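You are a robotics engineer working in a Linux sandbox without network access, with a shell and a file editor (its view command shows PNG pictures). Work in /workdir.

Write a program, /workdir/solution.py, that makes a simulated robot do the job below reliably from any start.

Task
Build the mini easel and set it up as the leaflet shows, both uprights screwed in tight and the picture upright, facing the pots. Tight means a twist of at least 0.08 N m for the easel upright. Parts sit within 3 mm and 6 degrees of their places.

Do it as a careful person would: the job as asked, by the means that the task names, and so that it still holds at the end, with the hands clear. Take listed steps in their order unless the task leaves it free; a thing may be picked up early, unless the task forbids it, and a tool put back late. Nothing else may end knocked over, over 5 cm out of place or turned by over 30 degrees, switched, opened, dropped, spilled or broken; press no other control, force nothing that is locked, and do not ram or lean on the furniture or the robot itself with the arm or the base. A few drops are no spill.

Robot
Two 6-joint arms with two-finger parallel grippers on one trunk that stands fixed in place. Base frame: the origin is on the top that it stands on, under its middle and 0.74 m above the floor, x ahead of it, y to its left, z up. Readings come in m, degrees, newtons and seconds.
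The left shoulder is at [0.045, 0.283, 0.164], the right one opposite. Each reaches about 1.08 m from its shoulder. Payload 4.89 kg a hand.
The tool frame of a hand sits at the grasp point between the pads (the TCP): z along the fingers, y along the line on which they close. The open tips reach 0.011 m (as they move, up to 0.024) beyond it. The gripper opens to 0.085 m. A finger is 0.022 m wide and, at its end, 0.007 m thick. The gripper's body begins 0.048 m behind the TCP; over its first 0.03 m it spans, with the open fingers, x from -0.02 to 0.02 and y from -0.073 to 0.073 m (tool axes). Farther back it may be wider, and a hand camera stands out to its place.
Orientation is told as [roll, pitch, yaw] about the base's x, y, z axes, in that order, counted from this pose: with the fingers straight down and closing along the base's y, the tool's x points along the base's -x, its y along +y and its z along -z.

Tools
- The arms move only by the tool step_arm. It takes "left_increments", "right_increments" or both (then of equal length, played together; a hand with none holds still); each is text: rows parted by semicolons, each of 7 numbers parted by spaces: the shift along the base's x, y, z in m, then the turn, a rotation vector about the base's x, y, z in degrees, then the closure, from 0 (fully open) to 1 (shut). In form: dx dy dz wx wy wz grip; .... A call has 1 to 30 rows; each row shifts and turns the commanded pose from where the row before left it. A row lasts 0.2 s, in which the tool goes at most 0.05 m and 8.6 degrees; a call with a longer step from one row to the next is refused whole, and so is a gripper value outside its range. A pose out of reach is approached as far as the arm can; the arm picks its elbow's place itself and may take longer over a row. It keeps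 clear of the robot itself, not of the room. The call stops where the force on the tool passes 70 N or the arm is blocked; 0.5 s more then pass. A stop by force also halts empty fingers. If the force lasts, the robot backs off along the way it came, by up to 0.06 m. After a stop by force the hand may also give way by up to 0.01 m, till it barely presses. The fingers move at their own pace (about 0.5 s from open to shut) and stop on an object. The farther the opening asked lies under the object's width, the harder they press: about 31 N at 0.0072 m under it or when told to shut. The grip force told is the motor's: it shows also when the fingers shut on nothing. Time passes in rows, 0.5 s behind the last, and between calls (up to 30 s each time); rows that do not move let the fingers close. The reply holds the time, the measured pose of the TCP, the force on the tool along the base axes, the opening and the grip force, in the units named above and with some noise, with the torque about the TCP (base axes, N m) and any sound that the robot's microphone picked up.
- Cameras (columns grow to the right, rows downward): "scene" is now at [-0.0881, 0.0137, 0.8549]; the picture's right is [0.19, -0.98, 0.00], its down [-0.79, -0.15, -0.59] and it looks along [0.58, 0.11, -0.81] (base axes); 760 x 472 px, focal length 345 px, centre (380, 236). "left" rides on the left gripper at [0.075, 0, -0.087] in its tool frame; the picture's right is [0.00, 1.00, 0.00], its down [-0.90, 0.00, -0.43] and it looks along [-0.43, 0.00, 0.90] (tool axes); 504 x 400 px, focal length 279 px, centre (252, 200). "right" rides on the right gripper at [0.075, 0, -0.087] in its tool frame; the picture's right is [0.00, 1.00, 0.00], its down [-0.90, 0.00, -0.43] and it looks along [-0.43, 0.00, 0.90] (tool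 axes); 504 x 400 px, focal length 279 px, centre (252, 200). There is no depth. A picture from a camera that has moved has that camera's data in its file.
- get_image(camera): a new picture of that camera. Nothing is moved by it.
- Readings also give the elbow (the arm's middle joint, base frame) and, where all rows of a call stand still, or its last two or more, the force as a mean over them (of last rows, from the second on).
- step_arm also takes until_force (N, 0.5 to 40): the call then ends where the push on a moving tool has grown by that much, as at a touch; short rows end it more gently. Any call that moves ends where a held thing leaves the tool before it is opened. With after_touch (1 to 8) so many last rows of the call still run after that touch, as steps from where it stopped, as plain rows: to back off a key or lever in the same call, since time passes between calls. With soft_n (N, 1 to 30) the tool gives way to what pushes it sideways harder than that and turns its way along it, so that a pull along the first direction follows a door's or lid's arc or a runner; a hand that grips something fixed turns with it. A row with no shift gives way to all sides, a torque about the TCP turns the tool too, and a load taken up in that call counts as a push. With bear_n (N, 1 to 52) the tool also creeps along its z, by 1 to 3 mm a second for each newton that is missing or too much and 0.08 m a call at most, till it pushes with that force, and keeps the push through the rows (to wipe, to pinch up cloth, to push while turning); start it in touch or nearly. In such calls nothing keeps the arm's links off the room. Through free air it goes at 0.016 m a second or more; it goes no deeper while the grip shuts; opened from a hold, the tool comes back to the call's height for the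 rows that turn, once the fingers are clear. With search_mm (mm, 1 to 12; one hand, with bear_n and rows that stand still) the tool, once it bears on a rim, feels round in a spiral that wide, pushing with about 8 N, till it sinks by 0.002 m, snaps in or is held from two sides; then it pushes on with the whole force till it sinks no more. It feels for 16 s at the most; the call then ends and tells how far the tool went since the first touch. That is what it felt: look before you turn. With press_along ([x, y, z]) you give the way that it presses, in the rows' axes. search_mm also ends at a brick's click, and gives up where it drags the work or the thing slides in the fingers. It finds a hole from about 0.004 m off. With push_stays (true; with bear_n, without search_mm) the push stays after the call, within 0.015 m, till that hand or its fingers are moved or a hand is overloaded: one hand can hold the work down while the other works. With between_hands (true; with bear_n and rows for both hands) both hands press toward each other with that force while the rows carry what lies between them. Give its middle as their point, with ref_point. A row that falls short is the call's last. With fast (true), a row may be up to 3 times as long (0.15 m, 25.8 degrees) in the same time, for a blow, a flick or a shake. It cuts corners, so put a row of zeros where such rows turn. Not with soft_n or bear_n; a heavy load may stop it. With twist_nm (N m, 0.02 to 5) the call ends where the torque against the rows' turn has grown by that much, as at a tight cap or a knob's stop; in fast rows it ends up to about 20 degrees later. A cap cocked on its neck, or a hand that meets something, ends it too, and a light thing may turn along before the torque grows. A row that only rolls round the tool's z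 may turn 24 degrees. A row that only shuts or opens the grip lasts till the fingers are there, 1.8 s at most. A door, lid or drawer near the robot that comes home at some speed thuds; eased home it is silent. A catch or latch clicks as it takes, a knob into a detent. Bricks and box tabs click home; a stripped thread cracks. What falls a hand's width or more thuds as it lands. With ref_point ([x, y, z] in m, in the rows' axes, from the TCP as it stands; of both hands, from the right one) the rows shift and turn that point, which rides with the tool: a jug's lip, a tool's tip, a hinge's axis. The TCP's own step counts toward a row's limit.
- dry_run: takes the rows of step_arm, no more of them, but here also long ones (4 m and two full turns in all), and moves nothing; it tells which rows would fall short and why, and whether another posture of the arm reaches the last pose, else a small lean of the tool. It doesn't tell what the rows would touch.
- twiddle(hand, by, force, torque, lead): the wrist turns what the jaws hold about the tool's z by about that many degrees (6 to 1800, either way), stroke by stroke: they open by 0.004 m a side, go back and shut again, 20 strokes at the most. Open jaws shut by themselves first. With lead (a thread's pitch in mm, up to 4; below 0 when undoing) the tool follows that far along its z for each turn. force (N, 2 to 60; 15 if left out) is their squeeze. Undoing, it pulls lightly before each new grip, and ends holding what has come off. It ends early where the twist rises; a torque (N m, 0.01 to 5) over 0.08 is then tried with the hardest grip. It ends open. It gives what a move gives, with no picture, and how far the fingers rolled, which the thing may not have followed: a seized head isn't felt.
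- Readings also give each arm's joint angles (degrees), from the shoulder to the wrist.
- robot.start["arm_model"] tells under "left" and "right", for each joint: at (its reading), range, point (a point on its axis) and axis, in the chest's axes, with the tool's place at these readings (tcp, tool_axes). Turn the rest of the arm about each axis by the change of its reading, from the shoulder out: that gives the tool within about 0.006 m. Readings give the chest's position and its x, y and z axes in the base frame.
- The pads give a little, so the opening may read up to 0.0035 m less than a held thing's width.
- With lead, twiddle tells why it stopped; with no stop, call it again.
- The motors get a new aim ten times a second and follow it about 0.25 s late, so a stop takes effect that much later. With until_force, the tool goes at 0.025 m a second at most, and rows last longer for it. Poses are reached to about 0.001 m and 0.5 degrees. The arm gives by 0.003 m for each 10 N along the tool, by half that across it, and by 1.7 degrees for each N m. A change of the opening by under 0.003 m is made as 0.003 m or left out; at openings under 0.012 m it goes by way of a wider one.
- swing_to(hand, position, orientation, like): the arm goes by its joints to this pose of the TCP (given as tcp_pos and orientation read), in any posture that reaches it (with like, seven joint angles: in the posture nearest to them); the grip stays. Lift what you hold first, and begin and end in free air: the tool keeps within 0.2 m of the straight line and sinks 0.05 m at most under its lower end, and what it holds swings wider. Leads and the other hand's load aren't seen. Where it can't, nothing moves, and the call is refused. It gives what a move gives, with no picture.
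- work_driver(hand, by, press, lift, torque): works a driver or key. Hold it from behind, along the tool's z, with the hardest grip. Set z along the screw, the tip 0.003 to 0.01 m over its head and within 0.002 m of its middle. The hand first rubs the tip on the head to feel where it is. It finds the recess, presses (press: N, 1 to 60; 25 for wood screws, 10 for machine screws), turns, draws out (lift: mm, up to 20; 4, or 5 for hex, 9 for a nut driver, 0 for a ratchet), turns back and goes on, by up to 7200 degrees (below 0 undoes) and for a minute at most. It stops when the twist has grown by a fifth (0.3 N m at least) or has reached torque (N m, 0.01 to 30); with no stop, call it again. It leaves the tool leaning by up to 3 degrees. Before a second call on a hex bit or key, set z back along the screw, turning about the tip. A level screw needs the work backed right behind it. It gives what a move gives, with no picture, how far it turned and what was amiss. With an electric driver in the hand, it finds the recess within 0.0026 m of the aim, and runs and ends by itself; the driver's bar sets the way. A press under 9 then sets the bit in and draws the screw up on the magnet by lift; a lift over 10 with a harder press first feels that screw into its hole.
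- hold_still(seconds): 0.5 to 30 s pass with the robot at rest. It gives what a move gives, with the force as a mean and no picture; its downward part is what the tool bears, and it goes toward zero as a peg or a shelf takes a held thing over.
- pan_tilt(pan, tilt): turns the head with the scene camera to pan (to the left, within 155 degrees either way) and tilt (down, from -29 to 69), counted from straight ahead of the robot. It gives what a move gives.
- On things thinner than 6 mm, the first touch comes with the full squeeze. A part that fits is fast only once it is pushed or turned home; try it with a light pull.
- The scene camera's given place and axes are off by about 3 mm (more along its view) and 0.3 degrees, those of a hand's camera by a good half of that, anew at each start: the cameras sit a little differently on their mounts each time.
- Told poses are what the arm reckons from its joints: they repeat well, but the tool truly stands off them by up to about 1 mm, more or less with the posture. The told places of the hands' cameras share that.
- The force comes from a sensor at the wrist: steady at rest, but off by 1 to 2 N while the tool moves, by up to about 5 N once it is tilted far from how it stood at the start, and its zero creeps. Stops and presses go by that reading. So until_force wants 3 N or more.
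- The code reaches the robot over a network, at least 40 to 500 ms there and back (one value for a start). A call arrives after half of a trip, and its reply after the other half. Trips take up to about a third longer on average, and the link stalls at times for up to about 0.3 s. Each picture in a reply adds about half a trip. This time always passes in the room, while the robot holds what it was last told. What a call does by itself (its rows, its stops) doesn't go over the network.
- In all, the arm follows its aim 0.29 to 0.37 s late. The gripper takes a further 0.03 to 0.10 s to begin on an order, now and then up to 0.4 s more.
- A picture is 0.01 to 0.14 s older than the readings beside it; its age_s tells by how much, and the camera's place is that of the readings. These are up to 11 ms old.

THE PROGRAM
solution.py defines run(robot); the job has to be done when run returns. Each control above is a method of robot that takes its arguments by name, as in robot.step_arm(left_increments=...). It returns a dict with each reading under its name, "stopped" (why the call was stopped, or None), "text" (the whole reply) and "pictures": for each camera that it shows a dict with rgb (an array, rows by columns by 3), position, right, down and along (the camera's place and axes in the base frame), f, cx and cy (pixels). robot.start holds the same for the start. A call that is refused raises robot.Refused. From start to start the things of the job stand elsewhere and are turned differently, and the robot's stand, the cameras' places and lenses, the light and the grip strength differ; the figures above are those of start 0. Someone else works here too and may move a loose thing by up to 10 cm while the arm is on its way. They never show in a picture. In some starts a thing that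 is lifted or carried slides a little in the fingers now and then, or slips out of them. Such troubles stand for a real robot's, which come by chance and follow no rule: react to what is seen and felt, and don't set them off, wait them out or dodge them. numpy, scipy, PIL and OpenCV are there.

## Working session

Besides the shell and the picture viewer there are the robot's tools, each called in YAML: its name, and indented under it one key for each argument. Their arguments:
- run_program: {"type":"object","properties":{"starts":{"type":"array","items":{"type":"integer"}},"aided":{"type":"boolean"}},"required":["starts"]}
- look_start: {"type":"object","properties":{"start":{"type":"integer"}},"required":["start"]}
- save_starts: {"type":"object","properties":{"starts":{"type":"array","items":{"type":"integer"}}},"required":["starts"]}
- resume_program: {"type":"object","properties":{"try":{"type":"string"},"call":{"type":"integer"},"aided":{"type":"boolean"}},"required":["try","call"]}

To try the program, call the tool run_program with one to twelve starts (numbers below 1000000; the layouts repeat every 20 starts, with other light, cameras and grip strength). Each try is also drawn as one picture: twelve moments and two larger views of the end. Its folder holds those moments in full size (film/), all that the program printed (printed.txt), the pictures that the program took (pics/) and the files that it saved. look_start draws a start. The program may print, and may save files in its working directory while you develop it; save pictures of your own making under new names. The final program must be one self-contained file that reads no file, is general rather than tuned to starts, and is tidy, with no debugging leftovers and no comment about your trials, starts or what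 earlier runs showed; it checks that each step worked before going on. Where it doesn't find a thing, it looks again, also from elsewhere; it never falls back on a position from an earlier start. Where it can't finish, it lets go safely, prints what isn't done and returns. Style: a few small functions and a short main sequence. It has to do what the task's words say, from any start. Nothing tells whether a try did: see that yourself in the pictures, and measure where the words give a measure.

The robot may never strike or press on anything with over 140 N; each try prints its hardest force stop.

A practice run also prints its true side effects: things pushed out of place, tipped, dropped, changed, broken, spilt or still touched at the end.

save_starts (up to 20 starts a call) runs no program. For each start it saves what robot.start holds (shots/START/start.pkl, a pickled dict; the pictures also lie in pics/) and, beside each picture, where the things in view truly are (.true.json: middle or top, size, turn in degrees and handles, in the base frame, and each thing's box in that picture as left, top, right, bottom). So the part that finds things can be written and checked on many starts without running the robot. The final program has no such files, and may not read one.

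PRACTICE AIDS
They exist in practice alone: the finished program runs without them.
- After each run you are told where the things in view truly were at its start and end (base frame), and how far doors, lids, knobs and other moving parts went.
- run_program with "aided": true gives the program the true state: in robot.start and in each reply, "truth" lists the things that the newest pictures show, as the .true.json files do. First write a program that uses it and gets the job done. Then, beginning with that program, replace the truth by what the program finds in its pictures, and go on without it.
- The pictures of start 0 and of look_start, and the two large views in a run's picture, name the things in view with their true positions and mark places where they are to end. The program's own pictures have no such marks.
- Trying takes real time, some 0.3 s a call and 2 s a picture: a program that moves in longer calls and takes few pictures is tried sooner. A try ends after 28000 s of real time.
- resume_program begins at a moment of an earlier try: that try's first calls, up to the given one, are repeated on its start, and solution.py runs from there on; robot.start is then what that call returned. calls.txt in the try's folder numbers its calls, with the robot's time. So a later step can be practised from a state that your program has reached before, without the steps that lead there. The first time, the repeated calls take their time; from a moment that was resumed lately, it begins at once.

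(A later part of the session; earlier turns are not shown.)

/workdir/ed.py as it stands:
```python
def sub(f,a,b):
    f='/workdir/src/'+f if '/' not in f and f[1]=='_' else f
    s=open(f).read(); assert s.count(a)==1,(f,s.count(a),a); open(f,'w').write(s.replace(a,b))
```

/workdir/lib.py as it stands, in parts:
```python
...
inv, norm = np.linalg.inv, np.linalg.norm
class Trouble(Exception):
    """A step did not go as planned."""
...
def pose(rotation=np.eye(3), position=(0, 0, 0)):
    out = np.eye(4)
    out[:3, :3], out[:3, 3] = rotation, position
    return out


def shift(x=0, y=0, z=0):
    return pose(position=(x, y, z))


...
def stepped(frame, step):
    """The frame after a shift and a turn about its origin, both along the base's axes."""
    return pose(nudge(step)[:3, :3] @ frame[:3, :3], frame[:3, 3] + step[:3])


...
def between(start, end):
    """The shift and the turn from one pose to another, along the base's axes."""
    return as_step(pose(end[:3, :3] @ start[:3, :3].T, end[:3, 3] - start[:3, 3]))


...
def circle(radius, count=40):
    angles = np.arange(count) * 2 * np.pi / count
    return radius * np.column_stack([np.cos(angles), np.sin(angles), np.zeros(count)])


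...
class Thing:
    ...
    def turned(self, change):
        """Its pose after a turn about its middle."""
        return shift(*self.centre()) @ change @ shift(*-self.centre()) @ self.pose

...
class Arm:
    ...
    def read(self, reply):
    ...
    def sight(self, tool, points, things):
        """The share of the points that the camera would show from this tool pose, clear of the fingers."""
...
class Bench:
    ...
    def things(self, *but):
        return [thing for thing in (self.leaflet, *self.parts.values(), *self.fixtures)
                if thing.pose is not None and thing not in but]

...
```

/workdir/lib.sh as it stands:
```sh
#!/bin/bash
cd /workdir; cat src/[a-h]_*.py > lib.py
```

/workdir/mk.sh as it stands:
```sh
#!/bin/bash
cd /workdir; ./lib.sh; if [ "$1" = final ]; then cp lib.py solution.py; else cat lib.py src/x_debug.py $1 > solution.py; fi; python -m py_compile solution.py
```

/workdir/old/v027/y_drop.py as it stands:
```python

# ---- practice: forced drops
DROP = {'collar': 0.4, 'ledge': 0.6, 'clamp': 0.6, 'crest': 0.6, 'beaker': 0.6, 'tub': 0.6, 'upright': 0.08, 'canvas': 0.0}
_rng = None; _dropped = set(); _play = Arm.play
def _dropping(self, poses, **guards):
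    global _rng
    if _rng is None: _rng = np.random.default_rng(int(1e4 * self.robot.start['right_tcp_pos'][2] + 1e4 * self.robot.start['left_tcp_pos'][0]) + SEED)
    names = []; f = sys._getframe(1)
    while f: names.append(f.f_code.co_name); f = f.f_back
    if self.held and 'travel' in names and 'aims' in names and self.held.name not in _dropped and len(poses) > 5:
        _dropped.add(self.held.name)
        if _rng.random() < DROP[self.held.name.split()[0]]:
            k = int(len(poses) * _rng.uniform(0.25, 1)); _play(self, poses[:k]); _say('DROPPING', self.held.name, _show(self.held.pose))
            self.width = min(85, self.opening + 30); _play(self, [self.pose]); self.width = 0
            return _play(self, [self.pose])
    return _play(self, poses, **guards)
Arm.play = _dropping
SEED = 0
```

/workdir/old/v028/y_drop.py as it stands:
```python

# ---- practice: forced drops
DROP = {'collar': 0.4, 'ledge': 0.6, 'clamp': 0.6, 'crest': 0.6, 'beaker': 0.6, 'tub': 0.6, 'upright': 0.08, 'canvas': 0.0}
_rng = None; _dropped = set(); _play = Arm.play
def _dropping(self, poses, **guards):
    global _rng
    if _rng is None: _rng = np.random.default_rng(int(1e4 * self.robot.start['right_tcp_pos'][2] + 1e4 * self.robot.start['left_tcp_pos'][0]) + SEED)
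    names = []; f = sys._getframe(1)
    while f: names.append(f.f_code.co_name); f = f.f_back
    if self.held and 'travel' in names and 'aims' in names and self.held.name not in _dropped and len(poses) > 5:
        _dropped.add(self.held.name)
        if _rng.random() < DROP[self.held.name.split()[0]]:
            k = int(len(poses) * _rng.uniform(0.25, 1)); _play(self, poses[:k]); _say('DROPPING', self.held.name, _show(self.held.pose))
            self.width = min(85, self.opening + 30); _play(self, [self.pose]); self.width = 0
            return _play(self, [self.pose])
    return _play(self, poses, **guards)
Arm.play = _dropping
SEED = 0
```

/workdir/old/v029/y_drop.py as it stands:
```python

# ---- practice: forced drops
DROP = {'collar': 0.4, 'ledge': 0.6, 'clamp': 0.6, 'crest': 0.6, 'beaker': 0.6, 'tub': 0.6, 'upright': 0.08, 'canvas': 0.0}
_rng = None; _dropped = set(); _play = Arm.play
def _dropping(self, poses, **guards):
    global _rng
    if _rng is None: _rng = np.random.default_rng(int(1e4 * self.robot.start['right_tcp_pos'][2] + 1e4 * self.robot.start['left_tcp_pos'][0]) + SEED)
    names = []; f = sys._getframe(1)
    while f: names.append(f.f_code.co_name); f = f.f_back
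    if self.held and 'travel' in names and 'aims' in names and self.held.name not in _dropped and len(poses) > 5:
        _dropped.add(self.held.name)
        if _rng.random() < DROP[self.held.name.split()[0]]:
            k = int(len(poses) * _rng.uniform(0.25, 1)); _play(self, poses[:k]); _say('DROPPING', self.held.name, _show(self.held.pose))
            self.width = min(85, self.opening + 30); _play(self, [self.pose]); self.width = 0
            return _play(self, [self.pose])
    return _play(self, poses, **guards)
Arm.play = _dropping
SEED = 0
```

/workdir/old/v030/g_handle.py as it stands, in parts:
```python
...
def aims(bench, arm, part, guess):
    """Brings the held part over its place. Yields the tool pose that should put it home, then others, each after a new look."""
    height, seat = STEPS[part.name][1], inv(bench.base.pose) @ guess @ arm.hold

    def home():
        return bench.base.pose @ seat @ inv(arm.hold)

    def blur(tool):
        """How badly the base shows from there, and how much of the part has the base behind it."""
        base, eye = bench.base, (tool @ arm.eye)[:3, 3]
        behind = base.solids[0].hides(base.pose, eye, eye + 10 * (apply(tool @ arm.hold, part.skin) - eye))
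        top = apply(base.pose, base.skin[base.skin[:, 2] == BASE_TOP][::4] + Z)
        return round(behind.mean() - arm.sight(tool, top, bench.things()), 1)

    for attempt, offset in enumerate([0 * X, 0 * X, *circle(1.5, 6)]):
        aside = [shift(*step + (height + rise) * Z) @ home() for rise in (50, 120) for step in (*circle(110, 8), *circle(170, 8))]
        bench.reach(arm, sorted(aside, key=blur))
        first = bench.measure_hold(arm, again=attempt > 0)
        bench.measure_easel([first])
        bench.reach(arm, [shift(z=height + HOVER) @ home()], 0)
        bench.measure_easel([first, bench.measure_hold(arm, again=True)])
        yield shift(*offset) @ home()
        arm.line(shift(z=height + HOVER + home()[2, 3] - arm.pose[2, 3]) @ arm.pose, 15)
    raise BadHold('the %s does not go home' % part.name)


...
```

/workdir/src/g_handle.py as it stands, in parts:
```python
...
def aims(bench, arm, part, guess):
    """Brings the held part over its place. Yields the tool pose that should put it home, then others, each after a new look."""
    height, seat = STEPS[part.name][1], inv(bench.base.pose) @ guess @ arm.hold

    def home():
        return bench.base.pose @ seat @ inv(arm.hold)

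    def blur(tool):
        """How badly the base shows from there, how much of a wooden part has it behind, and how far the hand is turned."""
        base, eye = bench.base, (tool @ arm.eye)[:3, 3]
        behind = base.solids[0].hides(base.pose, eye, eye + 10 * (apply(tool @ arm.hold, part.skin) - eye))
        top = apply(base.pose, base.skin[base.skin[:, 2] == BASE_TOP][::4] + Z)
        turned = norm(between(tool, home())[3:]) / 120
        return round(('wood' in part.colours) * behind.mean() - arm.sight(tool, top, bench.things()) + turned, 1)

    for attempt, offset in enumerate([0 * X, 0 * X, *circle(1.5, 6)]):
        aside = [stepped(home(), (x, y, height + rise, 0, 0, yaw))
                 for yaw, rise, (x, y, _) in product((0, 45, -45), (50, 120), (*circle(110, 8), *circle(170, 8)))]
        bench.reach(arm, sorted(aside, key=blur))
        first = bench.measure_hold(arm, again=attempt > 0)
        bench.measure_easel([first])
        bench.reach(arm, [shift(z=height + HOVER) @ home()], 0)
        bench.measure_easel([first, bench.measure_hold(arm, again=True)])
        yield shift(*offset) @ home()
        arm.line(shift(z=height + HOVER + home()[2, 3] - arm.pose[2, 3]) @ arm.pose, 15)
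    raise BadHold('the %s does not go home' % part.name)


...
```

```bash
cd /workdir && python3 - <<'E'
from ed import sub
sub('g_handle.py',"""        \"\"\"How badly the base shows from there, how much of a wooden part has it behind, and how far the hand is turned.\"\"\"
""","""        \"\"\"How badly the base shows from there, and how much of a wooden part has the base behind it.\"\"\"
""")
sub('g_handle.py',"""        turned = norm(between(tool, home())[3:]) / 120
        return round(('wood' in part.colours) * behind.mean() - arm.sight(tool, top, bench.things()) + turned, 1)
""","""        return round(('wood' in part.colours) * behind.mean() - arm.sight(tool, top, bench.things()), 1)
""")
sub('g_handle.py',"""        aside = [stepped(home(), (x, y, height + rise, 0, 0, yaw))
                 for yaw, rise, (x, y, _) in product((0, 45, -45), (50, 120), (*circle(110, 8), *circle(170, 8)))]
""","""        aside = [shift(*step + (height + rise) * Z) @ home() for rise in (50, 120) for step in (*circle(110, 8), *circle(170, 8))]
""")
E
./lib.sh; cat mk2.sh; cat t40.py | head -40; (time ./mk2.sh) 2>&1 | tail -28 | cut -c1-150
```

```text
#!/bin/bash
# mock on the given layouts (default all), two at a time
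cd /workdir; ./lib.sh; L=${@:-$(seq 0 19)}; rm -f view/m_*.txt
echo $L | tr ' ' '\n' | OMP_NUM_THREADS=1 OPENBLAS_NUM_THREADS=1 xargs -P2 -I{} sh -c 'python3 mock.py $MOCK {} > view/m_{}.txt 2>&1'
for n in $L; do uniq -c view/m_$n.txt | sed 's/^ *1 //' | cut -c1-220; done
"""replays the first survey of logged runs and lists what is missed or misplaced"""
from st import *
import time
def one(r):
    run='%d.%s'%(int(r[5:8]),r.split('start')[1]); ev,views=pickle.load(open(r+'/events.pkl','rb')); keys=list(views)
    if [k.split('_')[1] for k in keys[:4]]!=['scene','left','right','scene']: return run+' skipped'
    V=[view_of(r,k,views,[SAME,SAME]) for k in keys[:4]]; n=int(run.split('.')[1])
    b=Bench(mock.Mock(n%20)); b.edge=table_edge(V[0]); b.fixtures=make_room(b.edge); t0=time.process_time()
    b.update(V[:1],[b.leaflet,b.base,b.parts['canvas']]); b.update(V[1:],b.loose()); out=[]
    T=layout(n)
    for p in b.parts.values():
        key={'canvas':'posy'}.get(p.name,p.name.split()[0]); true=[1000*np.array(t['centre']) for t in T if key in t['name'] and 'board' not in t['name']]
        if p.pose is None: out.append(p.name+' missed')
        elif true and min(norm(p.centre()-c) for c in true)>12 and (len(true)>1 or key not in('upright','collar')): out.append('%s off %s'%(p.name,min((p.centre()-c for c in true),key=norm).round()))
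    if b.leaflet.pose is None: out.append('leaflet missed')
    return '%s %.0fs %s'%(run,time.process_time()-t0,'; '.join(out))
if __name__=='__main__':
    from multiprocessing import Pool
    R=sorted(set(sum([glob.glob('runs/'+a) for a in sys.argv[1:]],[])))
    with Pool(2) as P:
        L=P.map(one,R,1)
    ok=[l for l in L if len(l.split())==2]
    print(len(ok),'ok; mean cpu',np.mean([float(l.split()[1][:-1]) for l in ok])); print('\n'.join(l for l in L if l not in ok))
== 8 t 909 pics 102 calls 233 cpu 23 leaf:l29 upri:r0 upri:l47 upri:r0 upri:l47 coll:r54 coll:r54 ledg:r62 canv:l0 clam:l0 cres:l19 beak:l15 tub:l30 l
The easel is built.
== 9 t 874 pics 94 calls 217 cpu 25 upri:r0 upri:l47 upri:r0 upri:l47 coll:r55 coll:r54 ledg:r0 canv:l0 clam:l0 cres:l0 beak:l15 tub:l30
The easel is built.
== 10 t 923 pics 102 calls 235 cpu 25 leaf:l29 upri:r0 upri:l47 upri:r0 upri:l47 coll:r65 coll:r55 ledg:r62 canv:l0 clam:l9 cres:l0 beak:l14 tub:l15 l
The easel is built.
== 11 t 886 pics 94 calls 222 cpu 20 upri:r0 upri:l47 upri:r0 upri:l47 coll:r54 coll:r55 ledg:r61 canv:l0 clam:l9 cres:l0 beak:l14 tub:l29
The easel is built.
== 12 t 903 pics 102 calls 234 cpu 21 leaf:l29 upri:r0 upri:l47 upri:r0 upri:l47 coll:r65 coll:r54 ledg:r62 canv:l0 clam:l0 cres:l0 beak:l29 tub:l29 l
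The easel is built.
== 13 t 883 pics 94 calls 218 cpu 21 upri:r0 upri:l47 upri:r0 upri:l47 coll:r55 coll:l64 ledg:r0 canv:l0 clam:l8 cres:l0 beak:l29 tub:l29
The easel is built.
== 14 t 959 pics 104 calls 246 cpu 21 leaf:l29 upri:r0 upri:l47 upri:r0 upri:l47 coll:r0 coll:l62 coll:r55 ledg:r0 canv:l0 clam:l9 cres:l0 beak:l29 tu
The easel is built.
== 15 t 899 pics 102 calls 230 cpu 20 leaf:l29 upri:r0 upri:l47 upri:r0 upri:l47 coll:l55 coll:r55 ledg:r0 canv:l0 clam:l0 cres:l0 beak:l14 tub:l30 le
The easel is built.
== 16 t 911 pics 102 calls 233 cpu 20 leaf:l29 upri:r0 upri:l47 upri:r0 upri:l47 coll:r54 coll:r54 ledg:r62 canv:l0 clam:l9 cres:l0 beak:l29 tub:l29 l
The easel is built.
== 17 t 905 pics 102 calls 234 cpu 21 leaf:l29 upri:r0 upri:l47 upri:r0 upri:l47 coll:r55 coll:r54 ledg:r61 canv:l0 clam:l0 cres:l19 beak:l30 tub:l29 
install: the left arm has no free way
The easel is built.
== 18 t 911 pics 105 calls 239 cpu 51 leaf:l29 upri:r0 upri:l47 upri:r0 upri:l47 coll:r54 coll:r54 ledg:l54 canv:l0 clam:l0 cres:l0 beak:r14 tub:l15 l
The easel is built.
== 19 t 918 pics 102 calls 237 cpu 22 leaf:l29 upri:r0 upri:l47 upri:r0 upri:l47 coll:r54 coll:l54 ledg:r62 canv:l0 clam:l0 cres:l0 beak:l29 tub:l30 l

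real	4m17.218s
user	7m52.801s
sys	0m11.108s
```

```bash
cd /workdir && grep -L "easel is built" view/m_*.txt; grep -c . view/m_*.txt | awk -F: '$2>2'; cat view/m_18.txt | cut -c1-250; OMP_NUM_THREADS=1 OPENBLAS_NUM_THREADS=1 python3 t40.py '020*' '023*' '027_start5*' '028*' '029*' '030*' 2>&1 | cut -c1-150
```

```text
view/m_18.txt:3
install: the left arm has no free way
The easel is built.
== 18 t 911 pics 105 calls 239 cpu 51 leaf:l29 upri:r0 upri:l47 upri:r0 upri:l47 coll:r54 coll:r54 ledg:l54 canv:l0 clam:l0 cres:l0 beak:r14 tub:l15 leaf:l29
53 ok; mean cpu 9.90566037735849
20.26 20s base missed; clamp off [-3. -5. 11.]
23.40 12s beaker missed; tub missed
23.44 11s crest off [ -1.  -2. -18.]; collar 2 missed
23.46 8s tub missed
23.51 19s crest off [  1.  -3. -15.]
27.55 9s beaker missed; tub missed
27.56 19s tub missed
27.59 17s collar 2 missed
28.206 18s tub missed
28.211 10s upright 2 off [-6.  6. 10.]
29.220 16s canvas off [-0. -1. 13.]; clamp off [-5. -1. 16.]; leaflet missed
30.303 16s clamp missed
30.305 17s canvas off [-2. -7. 10.]
30.309 19s crest off [  2.  -3. -17.]; clamp off [ 1.  4. 16.]
30.313 14s canvas off [ 2.  0. 14.]; upright 2 off [-5. -1. 11.]
```

```bash
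cd /workdir && sed -n 1,200p mock.py | grep -n "argv\|def \|class " | head -30; python3 - <<'E' 2>&1 | tail -22 | cut -c1-160
import sys,traceback; sys.argv=['mock.py','18']
import lib
_i=lib.Trouble.__init__
def init(s,*a):
    f=sys._getframe(1); print('TROUBLE',a,[x.name for x in traceback.extract_stack()[-6:-1]])
    while f:
        if 'part' in f.f_locals and 'arm' in f.f_locals: print(f.f_code.co_name,f.f_locals['part'].name,f.f_locals['arm'].pose[:3,3].round(),f.f_locals['arm'].pose[:3,2].round(2))
        if f.f_code.co_name=='reach': print([g[:3,3].round().tolist() for g in f.f_locals['goals']][:4])
        f=f.f_back
    _i(s,*a)
lib.Trouble.__init__=init
exec(open('mock.py').read())
E
```

```text
6:def true_poses(n,P):
19:class Mock:
20:    class Refused(Exception): pass
21:    def __init__(s,n):
23:    def step_arm(s,**kw):
34:    def hold_still(s,seconds): s.t+=seconds; return dict(s.st,left_wrist_force=[0,0,s.pull],right_wrist_force=[0,0,s.pull])
35:    def twiddle(s,**k): s.t+=90; s.pull=0; s.st[k['hand']+'_opening']=0.025; return dict(s.st,stopped='the twist')
36:class V:
37:    def __init__(s,arm): s.camera=arm.pose@arm.eye if arm else SAME
38:    def without(s,*a): pass
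39:def go(n,verbose=False):
41:    def picture(s,arm=None): m.n+=1; m.t+=0.4; return V(arm)
42:    def search(s,thing,views): thing.pose=T.get(thing.name)
45:    def touch(a,h): a.line(h); lv[0]+=1; return 6+2*(lv[0]%2)
47:    if 'nomove' in sys.argv: S.cramped=lambda b:False
48:    def take(s,thing,width):
56:    for n in sys.argv[1:]:
TROUBLE ('the left arm has no free way',) ['persist', 'install', 'build_in', 'aims', 'reach']
[[504.0, 121.0, 322.0], [504.0, 121.0, 392.0], [624.0, -170.0, 322.0], [504.0, 61.0, 322.0]]
aims ledge [ 435. -377.  114.] [ 0.82  0.01 -0.57]
build_in ledge [ 435. -377.  114.] [ 0.82  0.01 -0.57]
install ledge [ 435. -377.  114.] [ 0.82  0.01 -0.57]
install: the left arm has no free way
The easel is built.
== 18 t 911 pics 105 calls 239 cpu 46 leaf:l29 upri:r0 upri:l47 upri:r0 upri:l47 coll:r54 coll:r54 ledg:l54 canv:l0 clam:l0 cres:l0 beak:r14 tub:l15 leaf:l29
```

```bash
cd /workdir && ./mk.sh src/y_drop.py
```

```text
(no output)
```

run_program:
  starts: [303,307,309,312,310,311,314,315,316,317,318,319]
  aided: true

```text
start 303: the program ran to its end; ended at 1424 s after 434 calls; force stops 0; side effects: none; picture: runs/031_start303/film.png
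truly, at the start (base frame, m): easel base middle [0.449, -0.059, 0.013], turned 99.0 degrees; spacer collar middle [0.599, -0.145, 0.012], turned -151.0 degrees; spacer collar middle [0.417, -0.23, 0.021], turned 166.0 degrees; canvas ledge middle [0.515, -0.327, 0.035], turned 180.0 degrees; posy study canvas middle [0.407, 0.24, 0.074], turned 90.0 degrees; canvas clamp middle [0.657, 0.048, 0.009], turned 81.0 degrees; arched crest rail middle [0.55, 0.237, 0.037], turned 180.0 degrees; rinsing beaker middle [0.466, 0.304, 0.037], turned 63.0 degrees; paint tub middle [0.569, 0.329, 0.032], turned 96.0 degrees; easel upright middle [0.515, -0.442, 0.025], turned 90.0 degrees; easel upright middle [0.515, -0.394, 0.025], turned 90.0 degrees; upright rest board middle [0.515, -0.34, 0.013], turned 90.0 degrees; canvas rest board middle [0.515, 0.24, 0.013], turned 90.0 degrees; mini easel leaflet middle [0.215, -0.05, 0.133], turned 90.0 degrees
truly, at the end (base frame, m): easel base middle [0.443, -0.06, 0.013], turned 98.0 degrees; spacer collar middle [0.406, -0.12, 0.038], turned -88.0 degrees; spacer collar middle [0.39, -0.011, 0.038], turned -164.0 degrees; canvas ledge middle [0.407, -0.064, 0.066], turned 98.0 degrees; posy study canvas middle [0.417, -0.064, 0.137], turned 98.0 degrees; canvas clamp middle [0.409, -0.065, 0.204], turned 98.0 degrees; arched crest rail middle [0.398, -0.067, 0.252], turned 99.0 degrees; rinsing beaker middle [0.493, -0.128, 0.044], turned -107.0 degrees; paint tub middle [0.471, 0.021, 0.039], turned 64.0 degrees; easel upright middle [0.39, -0.012, 0.134], turned 110.0 degrees; easel upright middle [0.406, -0.12, 0.134], turned 80.0 degrees; upright rest board middle [0.515, -0.34, 0.013], turned 90.0 degrees; canvas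 rest board middle [0.515, 0.24, 0.013], turned 90.0 degrees
install: the collar 2 slipped out of the fingers
install: the beaker slipped out of the fingers
install: the tub slipped out of the fingers
The easel is built.
calls 434 time 1423.0 cpu 248

start 307: the program ran to its end; ended at 2510 s after 1017 calls; force stops 0; side effects: none; picture: runs/031_start307/film.png
truly, at the start (base frame, m): easel base middle [0.512, -0.018, 0.013], turned 95.0 degrees; spacer collar middle [0.371, -0.095, 0.012], turned 155.0 degrees; spacer collar middle [0.653, 0.009, 0.012], turned 105.0 degrees; canvas ledge middle [0.519, -0.283, 0.035], turned -174.0 degrees; posy study canvas middle [0.429, 0.301, 0.074], turned 88.0 degrees; canvas clamp middle [0.655, 0.442, 0.012], turned 31.0 degrees; arched crest rail middle [0.572, 0.293, 0.037], turned 178.0 degrees; rinsing beaker middle [0.519, 0.378, 0.037], turned 88.0 degrees; paint tub middle [0.671, 0.123, 0.023], turned -1.0 degrees; easel upright middle [0.53, -0.397, 0.025], turned 96.0 degrees; easel upright middle [0.526, -0.349, 0.025], turned 96.0 degrees; upright rest board middle [0.52, -0.296, 0.013], turned 96.0 degrees; canvas rest board middle [0.537, 0.297, 0.013], turned 88.0 degrees; mini easel leaflet middle [0.208, -0.032, 0.133], turned 93.0 degrees
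truly, at the end (base frame, m): easel base middle [0.506, -0.015, 0.013], turned 92.0 degrees; spacer collar middle [0.462, -0.072, 0.038], turned -170.0 degrees; spacer collar middle [0.458, 0.039, 0.038], turned 83.0 degrees; canvas ledge middle [0.47, -0.016, 0.066], turned 92.0 degrees; posy study canvas middle [0.48, -0.015, 0.137], turned 92.0 degrees; canvas clamp middle [0.473, -0.016, 0.204], turned 92.0 degrees; arched crest rail middle [0.46, -0.017, 0.252], turned 92.0 degrees; rinsing beaker middle [0.534, 0.068, 0.043], turned -119.0 degrees; paint tub middle [0.671, 0.123, 0.023], turned -1.0 degrees; easel upright middle [0.462, -0.072, 0.134], turned 87.0 degrees; easel upright middle [0.459, 0.038, 0.134], turned 128.0 degrees; canvas rest board middle [0.537, 0.297, 0.013], turned 88.0 degrees; upright rest board middle [0.52, -0.296, 0.013], turned 96.0 degrees
install: the collar 1 slipped out of the fingers
install: the clamp slipped out of the fingers
install: the crest slipped out of the fingers
install: the beaker slipped out of the fingers
install: the beaker is not where it was
install: the beaker is nowhere to be seen
install: the beaker is not where it was
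install: the beaker is not where it was
install: the beaker is nowhere to be seen
install: the beaker is not where it was
install: the beaker is nowhere to be seen
install: the beaker is not where it was
install: the beaker is nowhere to be seen
install: the beaker is not where it was
install: the beaker is nowhere to be seen
install: the beaker is not where it was
install: the beaker is nowhere to be seen
Gave up, because the beaker is nowhere to be seen. Not in place: beaker, tub.
calls 1017 time 2509.8 cpu 705

start 309: the program ran to its end; ended at 4527 s after 1728 calls; force stops 0; side effects: te ledge was dropped, not set down; te crest was dropped, not set down; te clamp was dropped, not set down; te tub was dropped, not set down; picture: runs/031_start309/film.png
truly, at the start (base frame, m): easel base middle [0.475, -0.022, 0.013], turned -88.0 degrees; spacer collar middle [0.589, -0.497, 0.012], turned 136.0 degrees; spacer collar middle [0.634, -0.101, 0.012], turned -50.0 degrees; canvas ledge middle [0.516, -0.282, 0.035], turned 177.0 degrees; posy study canvas middle [0.407, 0.29, 0.074], turned 90.0 degrees; canvas clamp middle [0.642, 0.208, 0.018], turned -1.0 degrees; arched crest rail middle [0.55, 0.287, 0.037], turned 180.0 degrees; rinsing beaker middle [0.462, 0.386, 0.037], turned -175.0 degrees; paint tub middle [0.602, 0.091, 0.023], turned 149.0 degrees; easel upright middle [0.51, -0.396, 0.025], turned 87.0 degrees; easel upright middle [0.513, -0.349, 0.025], turned 87.0 degrees; upright rest board middle [0.515, -0.295, 0.013], turned 87.0 degrees; canvas rest board middle [0.515, 0.29, 0.013], turned 90.0 degrees; mini easel leaflet middle [0.236, 0.003, 0.133], turned 85.0 degrees
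truly, at the end (base frame, m): easel base middle [0.479, -0.019, 0.013], turned -87.0 degrees; spacer collar middle [0.527, -0.072, 0.038], turned 88.0 degrees; spacer collar middle [0.521, 0.038, 0.038], turned 176.0 degrees; canvas ledge middle [0.516, -0.017, 0.066], turned -87.0 degrees; posy study canvas middle [0.507, -0.019, 0.137], turned -87.0 degrees; canvas clamp middle [0.513, -0.018, 0.204], turned -87.0 degrees; arched crest rail middle [0.525, -0.017, 0.252], turned 93.0 degrees; rinsing beaker middle [0.437, 0.054, 0.044], turned 171.0 degrees; paint tub middle [0.452, -0.09, 0.043], turned 162.0 degrees; easel upright middle [0.522, 0.038, 0.134], turned 105.0 degrees; easel upright middle [0.527, -0.072, 0.134], turned 106.0 degrees; upright rest board middle [0.515, -0.295, 0.013], turned 87.0 degrees; canvas rest board middle [0.515, 0.29, 0.013], turned 90.0 degrees
install: the upright 1 slipped out of the fingers
install: the collar 1 slipped out of the fingers
install: the ledge slipped out of the fingers
install: the ledge is not where it was
install: the ledge is not where it was
install: the ledge is not where it was
install: the ledge is not where it was
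install: the fingers missed the ledge
install: the fingers missed the ledge
install: the clamp slipped out of the fingers
install: no grasp of the clamp has room
install: the crest slipped out of the fingers
install: the tub slipped out of the fingers
install: the tub is not where it was
install: the tub is not where it was
install: the tub is not where it was
install: the tub is not where it was
install: the tub is not where it was
install: the tub is not where it was
install: the tub is not where it was
install: the tub is not where it was
install: the tub is not where it was
install: the tub is not where it was
install: the tub is not where it was
install: the tub is not where it was
install: the tub is not where it was
Gave up, because the tub is not where it was. Not in place: tub.
calls 1728 time 4526.7 cpu 1964

start 312: the program ran to its end; ended at 1462 s after 480 calls; force stops 0; side effects: none; picture: runs/031_start312/film.png
truly, at the start (base frame, m): easel base middle [0.454, -0.053, 0.013], turned 91.0 degrees; spacer collar middle [0.636, -0.237, 0.021], turned -92.0 degrees; spacer collar middle [0.485, -0.504, 0.012], turned 156.0 degrees; canvas ledge middle [0.515, -0.327, 0.035], turned 180.0 degrees; posy study canvas middle [0.388, 0.248, 0.074], turned 90.0 degrees; canvas clamp middle [0.532, 0.163, 0.023], turned 0.0 degrees; arched crest rail middle [0.531, 0.247, 0.037], turned -180.0 degrees; rinsing beaker middle [0.5, 0.334, 0.037], turned -75.0 degrees; paint tub middle [0.634, 0.328, 0.032], turned 42.0 degrees; easel upright middle [0.515, -0.442, 0.025], turned 90.0 degrees; easel upright middle [0.515, -0.394, 0.025], turned 90.0 degrees; canvas rest board middle [0.496, 0.249, 0.013], turned 90.0 degrees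; upright rest board middle [0.515, -0.34, 0.013], turned 90.0 degrees; mini easel leaflet middle [0.191, -0.064, 0.133], turned 84.0 degrees
truly, at the end (base frame, m): easel base middle [0.451, -0.051, 0.013], turned 90.0 degrees; spacer collar middle [0.407, -0.107, 0.038], turned -152.0 degrees; spacer collar middle [0.406, 0.004, 0.038], turned -148.0 degrees; canvas ledge middle [0.416, -0.05, 0.066], turned 90.0 degrees; posy study canvas middle [0.425, -0.05, 0.137], turned 90.0 degrees; canvas clamp middle [0.418, -0.05, 0.204], turned 90.0 degrees; arched crest rail middle [0.407, -0.051, 0.252], turned 90.0 degrees; rinsing beaker middle [0.491, -0.126, 0.044], turned -34.0 degrees; paint tub middle [0.49, 0.024, 0.039], turned -94.0 degrees; easel upright middle [0.406, -0.106, 0.134], turned 107.0 degrees; easel upright middle [0.406, 0.004, 0.134], turned 124.0 degrees; canvas rest board middle [0.496, 0.249, 0.013], turned 90.0 degrees; upright rest board middle [0.515, -0.34, 0.013], turned 90.0 degrees; mini easel leaflet middle [0.189, -0.064, 0.133], turned 85.0 degrees
install: the collar 1 is not where it was
install: the collar 1 slipped out of the fingers
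install: the clamp slipped out of the fingers
install: the crest slipped out of the fingers
install: no grasp of the crest has room
install: the beaker slipped out of the fingers
install: no grasp of the beaker has room
The easel is built.
calls 480 time 1461.3 cpu 337

start 310: the program ran to its end; ended at 1855 s after 559 calls; force stops 0; side effects: te crest was dropped, not set down; te clamp was dropped, not set down; te ledge was dropped, not set down; picture: runs/031_start310/film.png
truly, at the start (base frame, m): easel base middle [0.554, -0.033, 0.013], turned 66.0 degrees; spacer collar middle [0.358, -0.215, 0.017], turned 179.0 degrees; spacer collar middle [0.576, -0.259, 0.021], turned -75.0 degrees; canvas ledge middle [0.515, -0.327, 0.035], turned 180.0 degrees; posy study canvas middle [0.386, 0.25, 0.074], turned 94.0 degrees; canvas clamp middle [0.59, 0.416, 0.011], turned -120.0 degrees; arched crest rail middle [0.529, 0.258, 0.037], turned -176.0 degrees; rinsing beaker middle [0.469, 0.319, 0.037], turned -60.0 degrees; paint tub middle [0.396, 0.388, 0.028], turned -80.0 degrees; easel upright middle [0.515, -0.442, 0.025], turned 90.0 degrees; easel upright middle [0.515, -0.394, 0.025], turned 90.0 degrees; canvas rest board middle [0.494, 0.258, 0.013], turned 94.0 degrees; upright rest board middle [0.515, -0.34, 0.013], turned 90.0 degrees; mini easel leaflet middle [0.189, -0.064, 0.133], turned 100.0 degrees
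truly, at the end (base frame, m): easel base middle [0.552, -0.032, 0.013], turned 66.0 degrees; spacer collar middle [0.489, -0.063, 0.038], turned 180.0 degrees; spacer collar middle [0.534, 0.038, 0.038], turned 102.0 degrees; canvas ledge middle [0.52, -0.016, 0.066], turned 66.0 degrees; posy study canvas middle [0.529, -0.022, 0.137], turned 66.0 degrees; canvas clamp middle [0.522, -0.018, 0.204], turned 66.0 degrees; arched crest rail middle [0.511, -0.013, 0.252], turned 66.0 degrees; rinsing beaker middle [0.559, -0.116, 0.044], turned 53.0 degrees; paint tub middle [0.62, 0.021, 0.039], turned 54.0 degrees; easel upright middle [0.534, 0.037, 0.134], turned 126.0 degrees; easel upright middle [0.489, -0.063, 0.134], turned 106.0 degrees; upright rest board middle [0.515, -0.34, 0.013], turned 90.0 degrees; canvas rest board middle [0.494, 0.258, 0.013], turned 94.0 degrees
install: the collar 1 is not where it was
install: the ledge slipped out of the fingers
install: the clamp slipped out of the fingers
install: no grasp of the clamp has room
install: no grasp of the clamp has room
install: no grasp of the clamp has room
install: no grasp of the clamp has room
install: the crest slipped out of the fingers
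install: the tub slipped out of the fingers
install: the tub is not where it was
The easel is built.
calls 559 time 1855.1 cpu 507

start 311: the program ran to its end; ended at 1781 s after 497 calls; force stops 0; side effects: none; picture: runs/031_start311/film.png
truly, at the start (base frame, m): easel base middle [0.495, -0.06, 0.013], turned 93.0 degrees; spacer collar middle [0.463, -0.526, 0.012], turned -23.0 degrees; spacer collar middle [0.524, -0.22, 0.02], turned -88.0 degrees; canvas ledge middle [0.52, -0.331, 0.035], turned 177.0 degrees; posy study canvas middle [0.375, 0.236, 0.074], turned 89.0 degrees; canvas clamp middle [0.647, -0.024, 0.006], turned 58.0 degrees; arched crest rail middle [0.518, 0.231, 0.037], turned 179.0 degrees; rinsing beaker middle [0.464, 0.315, 0.037], turned 89.0 degrees; paint tub middle [0.364, 0.445, 0.023], turned 135.0 degrees; easel upright middle [0.515, -0.445, 0.025], turned 87.0 degrees; easel upright middle [0.517, -0.397, 0.025], turned 87.0 degrees; upright rest board middle [0.519, -0.344, 0.013], turned 87.0 degrees; canvas rest board middle [0.483, 0.234, 0.013], turned 89.0 degrees; mini easel leaflet middle [0.19, -0.002, 0.133], turned 88.0 degrees
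truly, at the end (base frame, m): easel base middle [0.489, -0.058, 0.013], turned 92.0 degrees; spacer collar middle [0.445, -0.115, 0.038], turned -38.0 degrees; spacer collar middle [0.442, -0.004, 0.038], turned 175.0 degrees; canvas ledge middle [0.452, -0.06, 0.066], turned 91.0 degrees; posy study canvas middle [0.461, -0.059, 0.137], turned 92.0 degrees; canvas clamp middle [0.454, -0.06, 0.204], turned 92.0 degrees; arched crest rail middle [0.444, -0.06, 0.252], turned 92.0 degrees; rinsing beaker middle [0.531, -0.133, 0.044], turned -72.0 degrees; paint tub middle [0.526, 0.019, 0.039], turned -92.0 degrees; easel upright middle [0.445, -0.115, 0.134], turned 117.0 degrees; easel upright middle [0.442, -0.005, 0.134], turned 108.0 degrees; upright rest board middle [0.519, -0.344, 0.013], turned 87.0 degrees; canvas rest board middle [0.483, 0.234, 0.013], turned 89.0 degrees
install: the clamp slipped out of the fingers
install: the crest slipped out of the fingers
install: no grasp of the crest has room
install: no grasp of the crest has room
install: the beaker slipped out of the fingers
install: the beaker cannot be built in as it is held
The easel is built.
calls 497 time 1780.9 cpu 455

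start 314: the program ran to its end; ended at 2297 s after 1078 calls; force stops 0; side effects: te collar1 on the floor; picture: runs/031_start314/film.png
truly, at the start (base frame, m): easel base middle [0.453, -0.05, 0.013], turned -87.0 degrees; spacer collar middle [0.53, -0.511, 0.012], turned -86.0 degrees; spacer collar middle [0.64, -0.141, 0.012], turned 104.0 degrees; canvas ledge middle [0.515, -0.327, 0.035], turned 180.0 degrees; posy study canvas middle [0.389, 0.213, 0.074], turned 95.0 degrees; canvas clamp middle [0.599, -0.001, 0.006], turned 71.0 degrees; arched crest rail middle [0.531, 0.223, 0.037], turned -175.0 degrees; rinsing beaker middle [0.469, 0.301, 0.037], turned 95.0 degrees; paint tub middle [0.654, 0.404, 0.023], turned 4.0 degrees; easel upright middle [0.515, -0.442, 0.025], turned 90.0 degrees; easel upright middle [0.515, -0.394, 0.025], turned 90.0 degrees; upright rest board middle [0.515, -0.34, 0.013], turned 90.0 degrees; canvas rest board middle [0.496, 0.223, 0.013], turned 95.0 degrees; mini easel leaflet middle [0.199, -0.043, 0.133], turned 88.0 degrees
truly, at the end (base frame, m): easel base middle [0.457, -0.048, 0.013], turned -86.0 degrees; spacer collar middle [0.57, -0.176, 0.012], turned -142.0 degrees; spacer collar middle [1.503, -0.828, -0.72], turned 118.0 degrees; canvas ledge middle [0.515, -0.327, 0.035], turned 180.0 degrees; posy study canvas middle [0.389, 0.213, 0.074], turned 95.0 degrees; canvas clamp middle [0.6, 0.0, 0.006], turned 71.0 degrees; arched crest rail middle [0.531, 0.223, 0.037], turned -175.0 degrees; rinsing beaker middle [0.469, 0.301, 0.037], turned 95.0 degrees; paint tub middle [0.654, 0.404, 0.023], turned 4.0 degrees; easel upright middle [0.506, -0.1, 0.134],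 turned -122.0 degrees; easel upright middle [0.498, 0.01, 0.134], turned 125.0 degrees; upright rest board middle [0.515, -0.34, 0.013], turned 90.0 degrees; canvas rest board middle [0.496, 0.223, 0.013], turned 95.0 degrees
install: the upright 1 slipped out of the fingers
install: the fingers missed the upright 2
install: the fingers missed the upright 2
install: the upright 2 cannot be built in as it is held
install: the collar 1 has moved
install: the collar 1 has moved
install: the collar 1 has moved
install: the fingers missed the collar 1
install: the collar 1 slipped out of the fingers
install: the collar 1 is nowhere to be seen
install: the collar 1 is nowhere to be seen
install: the collar 1 is nowhere to be seen
install: the collar 1 is nowhere to be seen
install: the collar 1 is nowhere to be seen
install: the collar 1 is nowhere to be seen
install: the collar 1 is nowhere to be seen
install: the collar 1 is nowhere to be seen
install: the collar 1 is nowhere to be seen
Gave up, because the collar 1 is nowhere to be seen. Not in place: collar 1, collar 2, ledge, canvas, clamp, crest, beaker, tub.
calls 1078 time 2297.1 cpu 470

start 315: the program ran to its end; ended at 2610 s after 870 calls; force stops 0; side effects: te clamp was dropped, not set down; te crest was dropped, not set down; te ledge was dropped, not set down; picture: runs/031_start315/film.png
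truly, at the start (base frame, m): easel base middle [0.454, 0.06, 0.013], turned -86.0 degrees; spacer collar middle [0.592, 0.035, 0.012], turned 118.0 degrees; spacer collar middle [0.378, -0.146, 0.021], turned -172.0 degrees; canvas ledge middle [0.456, -0.227, 0.035], turned 174.0 degrees; posy study canvas middle [0.353, 0.335, 0.074], turned 91.0 degrees; canvas clamp middle [0.497, 0.251, 0.023], turned 1.0 degrees; arched crest rail middle [0.496, 0.334, 0.037], turned -179.0 degrees; rinsing beaker middle [0.407, 0.411, 0.037], turned 100.0 degrees; paint tub middle [0.573, 0.521, 0.023], turned -164.0 degrees; easel upright middle [0.445, -0.341, 0.025], turned 84.0 degrees; easel upright middle [0.449, -0.293, 0.025], turned 84.0 degrees; canvas rest board middle [0.461, 0.337, 0.013], turned 91.0 degrees; upright rest board middle [0.454, -0.24, 0.013], turned 84.0 degrees; mini easel leaflet middle [0.17, 0.077, 0.133], turned 92.0 degrees
truly, at the end (base frame, m): easel base middle [0.454, 0.06, 0.013], turned -86.0 degrees; spacer collar middle [0.495, 0.118, 0.038], turned 85.0 degrees; spacer collar middle [0.503, 0.008, 0.038], turned 8.0 degrees; canvas ledge middle [0.49, 0.062, 0.066], turned -86.0 degrees; posy study canvas middle [0.481, 0.063, 0.137], turned -86.0 degrees; canvas clamp middle [0.488, 0.062, 0.204], turned -86.0 degrees; arched crest rail middle [0.499, 0.062, 0.252], turned 94.0 degrees; rinsing beaker middle [0.41, 0.133, 0.044], turned 88.0 degrees; paint tub middle [0.418, -0.018, 0.039], turned -175.0 degrees; easel upright middle [0.495, 0.118, 0.134], turned 123.0 degrees; easel upright middle [0.503, 0.008, 0.134], turned 126.0 degrees; mini easel leaflet middle [0.166, 0.077, 0.133], turned 92.0 degrees; upright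 rest board middle [0.455, -0.238, 0.013], turned 84.0 degrees
install: the ledge slipped out of the fingers
install: the ledge is not where it was
install: the ledge is not where it was
install: the ledge is not where it was
install: the clamp slipped out of the fingers
install: the crest slipped out of the fingers
install: no grasp of the crest has room
install: no grasp of the crest has room
install: no grasp of the crest has room
install: the beaker slipped out of the fingers
The easel is built.
calls 870 time 2609.3 cpu 1071

start 316: the program ran to its end; ended at 1989 s after 581 calls; force stops 0; side effects: none; picture: runs/031_start316/film.png
truly, at the start (base frame, m): easel base middle [0.492, 0.041, 0.013], turned 89.0 degrees; spacer collar middle [0.633, -0.036, 0.012], turned -95.0 degrees; spacer collar middle [0.397, -0.127, 0.021], turned -133.0 degrees; canvas ledge middle [0.488, -0.227, 0.035], turned -177.0 degrees; posy study canvas middle [0.377, 0.326, 0.074], turned 95.0 degrees; canvas clamp middle [0.653, 0.178, 0.01], turned 98.0 degrees; arched crest rail middle [0.52, 0.336, 0.037], turned -175.0 degrees; rinsing beaker middle [0.513, 0.429, 0.037], turned -152.0 degrees; paint tub middle [0.591, 0.514, 0.022], turned -178.0 degrees; easel upright middle [0.495, -0.341, 0.025], turned 93.0 degrees; easel upright middle [0.492, -0.293, 0.025], turned 93.0 degrees; canvas rest board middle [0.484, 0.336, 0.013], turned 95.0 degrees; upright rest board middle [0.489, -0.24, 0.013], turned 93.0 degrees; mini easel leaflet middle [0.191, 0.096, 0.133], turned 85.0 degrees
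truly, at the end (base frame, m): easel base middle [0.488, 0.04, 0.013], turned 89.0 degrees; spacer collar middle [0.442, -0.014, 0.038], turned -60.0 degrees; spacer collar middle [0.444, 0.096, 0.038], turned 173.0 degrees; canvas ledge middle [0.452, 0.04, 0.066], turned 89.0 degrees; posy study canvas middle [0.462, 0.042, 0.137], turned 89.0 degrees; canvas clamp middle [0.455, 0.041, 0.204], turned 89.0 degrees; arched crest rail middle [0.443, 0.04, 0.252], turned 89.0 degrees; rinsing beaker middle [0.528, -0.035, 0.044], turned 42.0 degrees; paint tub middle [0.529, 0.115, 0.039], turned 170.0 degrees; easel upright middle [0.443, -0.014, 0.134], turned 118.0 degrees; easel upright middle [0.444, 0.096, 0.134], turned 113.0 degrees; canvas rest board middle [0.484, 0.336, 0.013], turned 95.0 degrees; upright rest board middle [0.488, -0.239, 0.013], turned 93.0 degrees
install: the collar 1 slipped out of the fingers
install: the ledge slipped out of the fingers
install: the ledge slipped out of the fingers
install: the crest slipped out of the fingers
install: no grasp of the crest has room
install: no grasp of the crest has room
install: no grasp of the crest has room
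install: no grasp of the crest has room
install: the tub slipped out of the fingers
The easel is built.
calls 581 time 1988.6 cpu 628

start 317: the program ran to its end; ended at 1407 s after 484 calls; force stops 0; side effects: none; picture: runs/031_start317/film.png
truly, at the start (base frame, m): easel base middle [0.488, 0.014, 0.013], turned 89.0 degrees; spacer collar middle [0.634, -0.098, 0.012], turned -63.0 degrees; spacer collar middle [0.502, -0.471, 0.012], turned 105.0 degrees; canvas ledge middle [0.515, -0.277, 0.035], turned 180.0 degrees; posy study canvas middle [0.389, 0.294, 0.074], turned 84.0 degrees; canvas clamp middle [0.644, 0.16, 0.011], turned -110.0 degrees; arched crest rail middle [0.531, 0.277, 0.037], turned 174.0 degrees; rinsing beaker middle [0.51, 0.358, 0.037], turned 8.0 degrees; paint tub middle [0.589, 0.417, 0.027], turned -159.0 degrees; easel upright middle [0.515, -0.392, 0.025], turned 90.0 degrees; easel upright middle [0.515, -0.344, 0.025], turned 90.0 degrees; upright rest board middle [0.515, -0.29, 0.013], turned 90.0 degrees; canvas rest board middle [0.497, 0.283, 0.013], turned 84.0 degrees
truly, at the end (base frame, m): easel base middle [0.485, 0.014, 0.013], turned 89.0 degrees; spacer collar middle [0.439, -0.04, 0.038], turned -35.0 degrees; spacer collar middle [0.441, 0.07, 0.038], turned 82.0 degrees; canvas ledge middle [0.45, 0.015, 0.066], turned 89.0 degrees; posy study canvas middle [0.459, 0.014, 0.137], turned 89.0 degrees; canvas clamp middle [0.452, 0.015, 0.204], turned 89.0 degrees; arched crest rail middle [0.44, 0.014, 0.252], turned 89.0 degrees; rinsing beaker middle [0.524, -0.061, 0.044], turned 68.0 degrees; paint tub middle [0.526, 0.088, 0.039], turned -70.0 degrees; easel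 upright middle [0.439, -0.04, 0.134], turned 119.0 degrees; easel upright middle [0.441, 0.07, 0.134], turned 119.0 degrees; upright rest board middle [0.515, -0.29, 0.013], turned 90.0 degrees; canvas rest board middle [0.497, 0.283, 0.013], turned 84.0 degrees
install: no grasp of the clamp has room
install: the crest slipped out of the fingers
install: the crest slipped out of the fingers
install: the crest slipped out of the fingers
install: the beaker is not where it was
install: the beaker has moved in the fingers
install: the beaker slipped out of the fingers
The easel is built.
calls 484 time 1407.0 cpu 299

start 318: the program ran to its end; ended at 1441 s after 438 calls; force stops 0; side effects: none; picture: runs/031_start318/film.png
truly, at the start (base frame, m): easel base middle [0.475, -0.111, 0.013], turned 33.0 degrees; spacer collar middle [0.676, -0.157, 0.012], turned -144.0 degrees; spacer collar middle [0.364, -0.288, 0.021], turned 43.0 degrees; canvas ledge middle [0.493, -0.376, 0.035], turned -179.0 degrees; posy study canvas middle [0.42, 0.193, 0.074], turned 91.0 degrees; canvas clamp middle [0.644, 0.08, 0.016], turned -163.0 degrees; arched crest rail middle [0.563, 0.192, 0.037], turned -179.0 degrees; rinsing beaker middle [0.477, 0.262, 0.037], turned 74.0 degrees; paint tub middle [0.456, 0.409, 0.023], turned 20.0 degrees; easel upright middle [0.495, -0.491, 0.025], turned 91.0 degrees; easel upright middle [0.495, -0.443, 0.025], turned 91.0 degrees; canvas rest board middle [0.528, 0.194, 0.013], turned 91.0 degrees; upright rest board middle [0.493, -0.389, 0.013], turned 91.0 degrees; mini easel leaflet middle [0.215, -0.094, 0.133], turned 92.0 degrees
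truly, at the end (base frame, m): easel base middle [0.474, -0.109, 0.013], turned 33.0 degrees; spacer collar middle [0.404, -0.101, 0.038], turned 11.0 degrees; spacer collar middle [0.497, -0.041, 0.038], turned -3.0 degrees; canvas ledge middle [0.456, -0.079, 0.066], turned 33.0 degrees; posy study canvas middle [0.461, -0.088, 0.137], turned 33.0 degrees; canvas clamp middle [0.457, -0.08, 0.204], turned 33.0 degrees; arched crest rail middle [0.451, -0.071, 0.252], turned -147.0 degrees; rinsing beaker middle [0.434, -0.183, 0.044], turned 89.0 degrees; paint tub middle [0.56, -0.103, 0.039], turned 131.0 degrees; easel upright middle [0.404, -0.101, 0.134], turned 102.0 degrees; easel upright middle [0.497, -0.042, 0.134], turned 119.0 degrees; upright rest board middle [0.493, -0.389, 0.013], turned 91.0 degrees; canvas rest board middle [0.528, 0.194, 0.013], turned 91.0 degrees
install: the collar 1 slipped out of the fingers
install: the clamp slipped out of the fingers
install: the beaker slipped out of the fingers
The easel is built.
calls 438 time 1440.1 cpu 242

start 319: the program ran to its end; ended at 1464 s after 472 calls; force stops 0; side effects: te ledge was dropped, not set down; te crest was dropped, not set down; picture: runs/031_start319/film.png
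truly, at the start (base frame, m): easel base middle [0.503, 0.079, 0.013], turned 92.0 degrees; spacer collar middle [0.657, -0.059, 0.012], turned -138.0 degrees; spacer collar middle [0.377, -0.027, 0.012], turned 59.0 degrees; canvas ledge middle [0.53, -0.233, 0.035], turned 177.0 degrees; posy study canvas middle [0.391, 0.344, 0.074], turned 90.0 degrees; canvas clamp middle [0.534, 0.258, 0.023], turned 0.0 degrees; arched crest rail middle [0.534, 0.342, 0.037], turned -180.0 degrees; rinsing beaker middle [0.478, 0.425, 0.037], turned 90.0 degrees; paint tub middle [0.638, 0.137, 0.023], turned 38.0 degrees; easel upright middle [0.524, -0.347, 0.025], turned 87.0 degrees; easel upright middle [0.527, -0.299, 0.025], turned 87.0 degrees; canvas rest board middle [0.499, 0.345, 0.013], turned 90.0 degrees; upright rest board middle [0.529, -0.246, 0.013], turned 87.0 degrees; mini easel leaflet middle [0.213, 0.053, 0.133], turned 91.0 degrees
truly, at the end (base frame, m): easel base middle [0.499, 0.081, 0.013], turned 89.0 degrees; spacer collar middle [0.452, 0.027, 0.038], turned -97.0 degrees; spacer collar middle [0.455, 0.137, 0.038], turned -138.0 degrees; canvas ledge middle [0.463, 0.081, 0.066], turned 89.0 degrees; posy study canvas middle [0.474, 0.08, 0.137], turned 88.0 degrees; canvas clamp middle [0.466, 0.081, 0.204], turned 89.0 degrees; arched crest rail middle [0.454, 0.082, 0.252], turned -91.0 degrees; rinsing beaker middle [0.538, 0.005, 0.044], turned 147.0 degrees; paint tub middle [0.54, 0.155, 0.039], turned -56.0 degrees; easel upright middle [0.452, 0.027, 0.134], turned 118.0 degrees; easel upright middle [0.455, 0.137, 0.134], turned 131.0 degrees; canvas rest board middle [0.499, 0.345, 0.013], turned 90.0 degrees; upright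 rest board middle [0.529, -0.245, 0.013], turned 87.0 degrees
install: the collar 2 slipped out of the fingers
install: the ledge slipped out of the fingers
install: the ledge slipped out of the fingers
install: the crest slipped out of the fingers
install: the crest slipped out of the fingers
install: the beaker slipped out of the fingers
The easel is built.
calls 472 time 1464.0 cpu 297
```

```bash
cd /workdir; for s in 309 310 315 316 319; do echo -n "$s: "; grep -h DROPP runs/031_start$s/log.txt | awk '{printf "%s ",$4}'; echo; done; for s in 307 309 314; do echo "== $s"; grep -h -E "TROUBLE|DROPP" runs/031_start$s/log.txt | cut -c1-90 | awk '{ $2=""; print }' | sed 's/TROUBLE//; s/out of the fingers//' | tr '\n' ';' | cut -c1-1200; echo; done
```

```text
309: upright collar ledge clamp crest tub 
310: ledge clamp crest tub 
315: ledge crest beaker 
316: ledge crest 
319: collar ledge crest beaker 
== 307
125  DROPPING collar 1 (462.7 -71.2 274.9) y31.9 l0.2;127   the collar 1 slipped ;247  DROPPING clamp (596.1 -15.9 299.7) y91.8 l0.1;249   the clamp slipped ;304  DROPPING crest (629.0 -15.6 297.4) y92.0 l0.3;306   the crest slipped ;357  DROPPING beaker (547.4 48.0 126.0) y-163.1 l0.7;359   the beaker slipped ;385   the beaker is not where it was;467   the beaker is nowhere to be seen;477   the beaker is not where it was;566   the beaker is not where it was;648   the beaker is nowhere to be seen;658   the beaker is not where it was;740   the beaker is nowhere to be seen;750   the beaker is not where it was;832   the beaker is nowhere to be seen;842   the beaker is not where it was;924   the beaker is nowhere to be seen;934   the beaker is not where it was;1016   the beaker is nowhere to be seen;

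== 309
43  DROPPING upright 1 (616.1 -37.6 100.2) y-176.2 l6.0;45   the upright 1 slipped ;155  DROPPING collar 1 (558.7 36.2 284.1) y137.6 l0.4;157   the collar 1 slipped ;233  DROPPING ledge (536.3 -17.5 278.2) y-87.1 l0.1;235   the ledge slipped ;257   the ledge is not where it was;279   the ledge is not where it was;305   the ledge is not where it was;326   the ledge is not where it was;421   the fingers missed the ledge;439   the fingers missed the ledge;525  DROPPING clamp (513.3 -17.2 285.0) y-87.7 l0.5;527   the clamp slipped ;542   no grasp of the clamp has room;597  DROPPING crest (419.9 84.9 258.7) y-58.1 l0.2;599   the crest slipped ;678  DROPPING tub (451.6 23.6 340.2) y79.9 l0.3;680   the tub slipped ;690   the tub is not where it was;776   the tub is not where it was;862   the tub is not where it was;948   the tub is not where it was;1035   the tub is not where it was;1121   the tub is not where it was;1207   the tub is not where it was;1294   the tub is not where it was;1380   the tub is not where it was;1466   the tub is not where it was;1553   the tub is not where it was;1640   the tub is not where it was;1727   the tub is not where it was;

== 314
57  DROPPING upright 1 (564.6 -61.1 80.7) y-161.8 l0.3;59   the upright 1 slipped ;120   the fingers missed the upright 2;137   the fingers missed the upright 2;154   the upright 2 cannot be built in as it is held;223   the collar 1 has moved;232   the collar 1 has moved;241   the collar 1 has moved;264   the fingers missed the collar 1;284  DROPPING collar 1 (505.0 4.1 277.0) y-26.1 l0.1;286   the collar 1 slipped ;369   the collar 1 is nowhere to be seen;452   the collar 1 is nowhere to be seen;535   the collar 1 is nowhere to be seen;618   the collar 1 is nowhere to be seen;701   the collar 1 is nowhere to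 be seen;784   the collar 1 is nowhere to be seen;867   the collar 1 is nowhere to be seen;950   the collar 1 is nowhere to be seen;1033   the collar 1 is nowhere to be seen;
```

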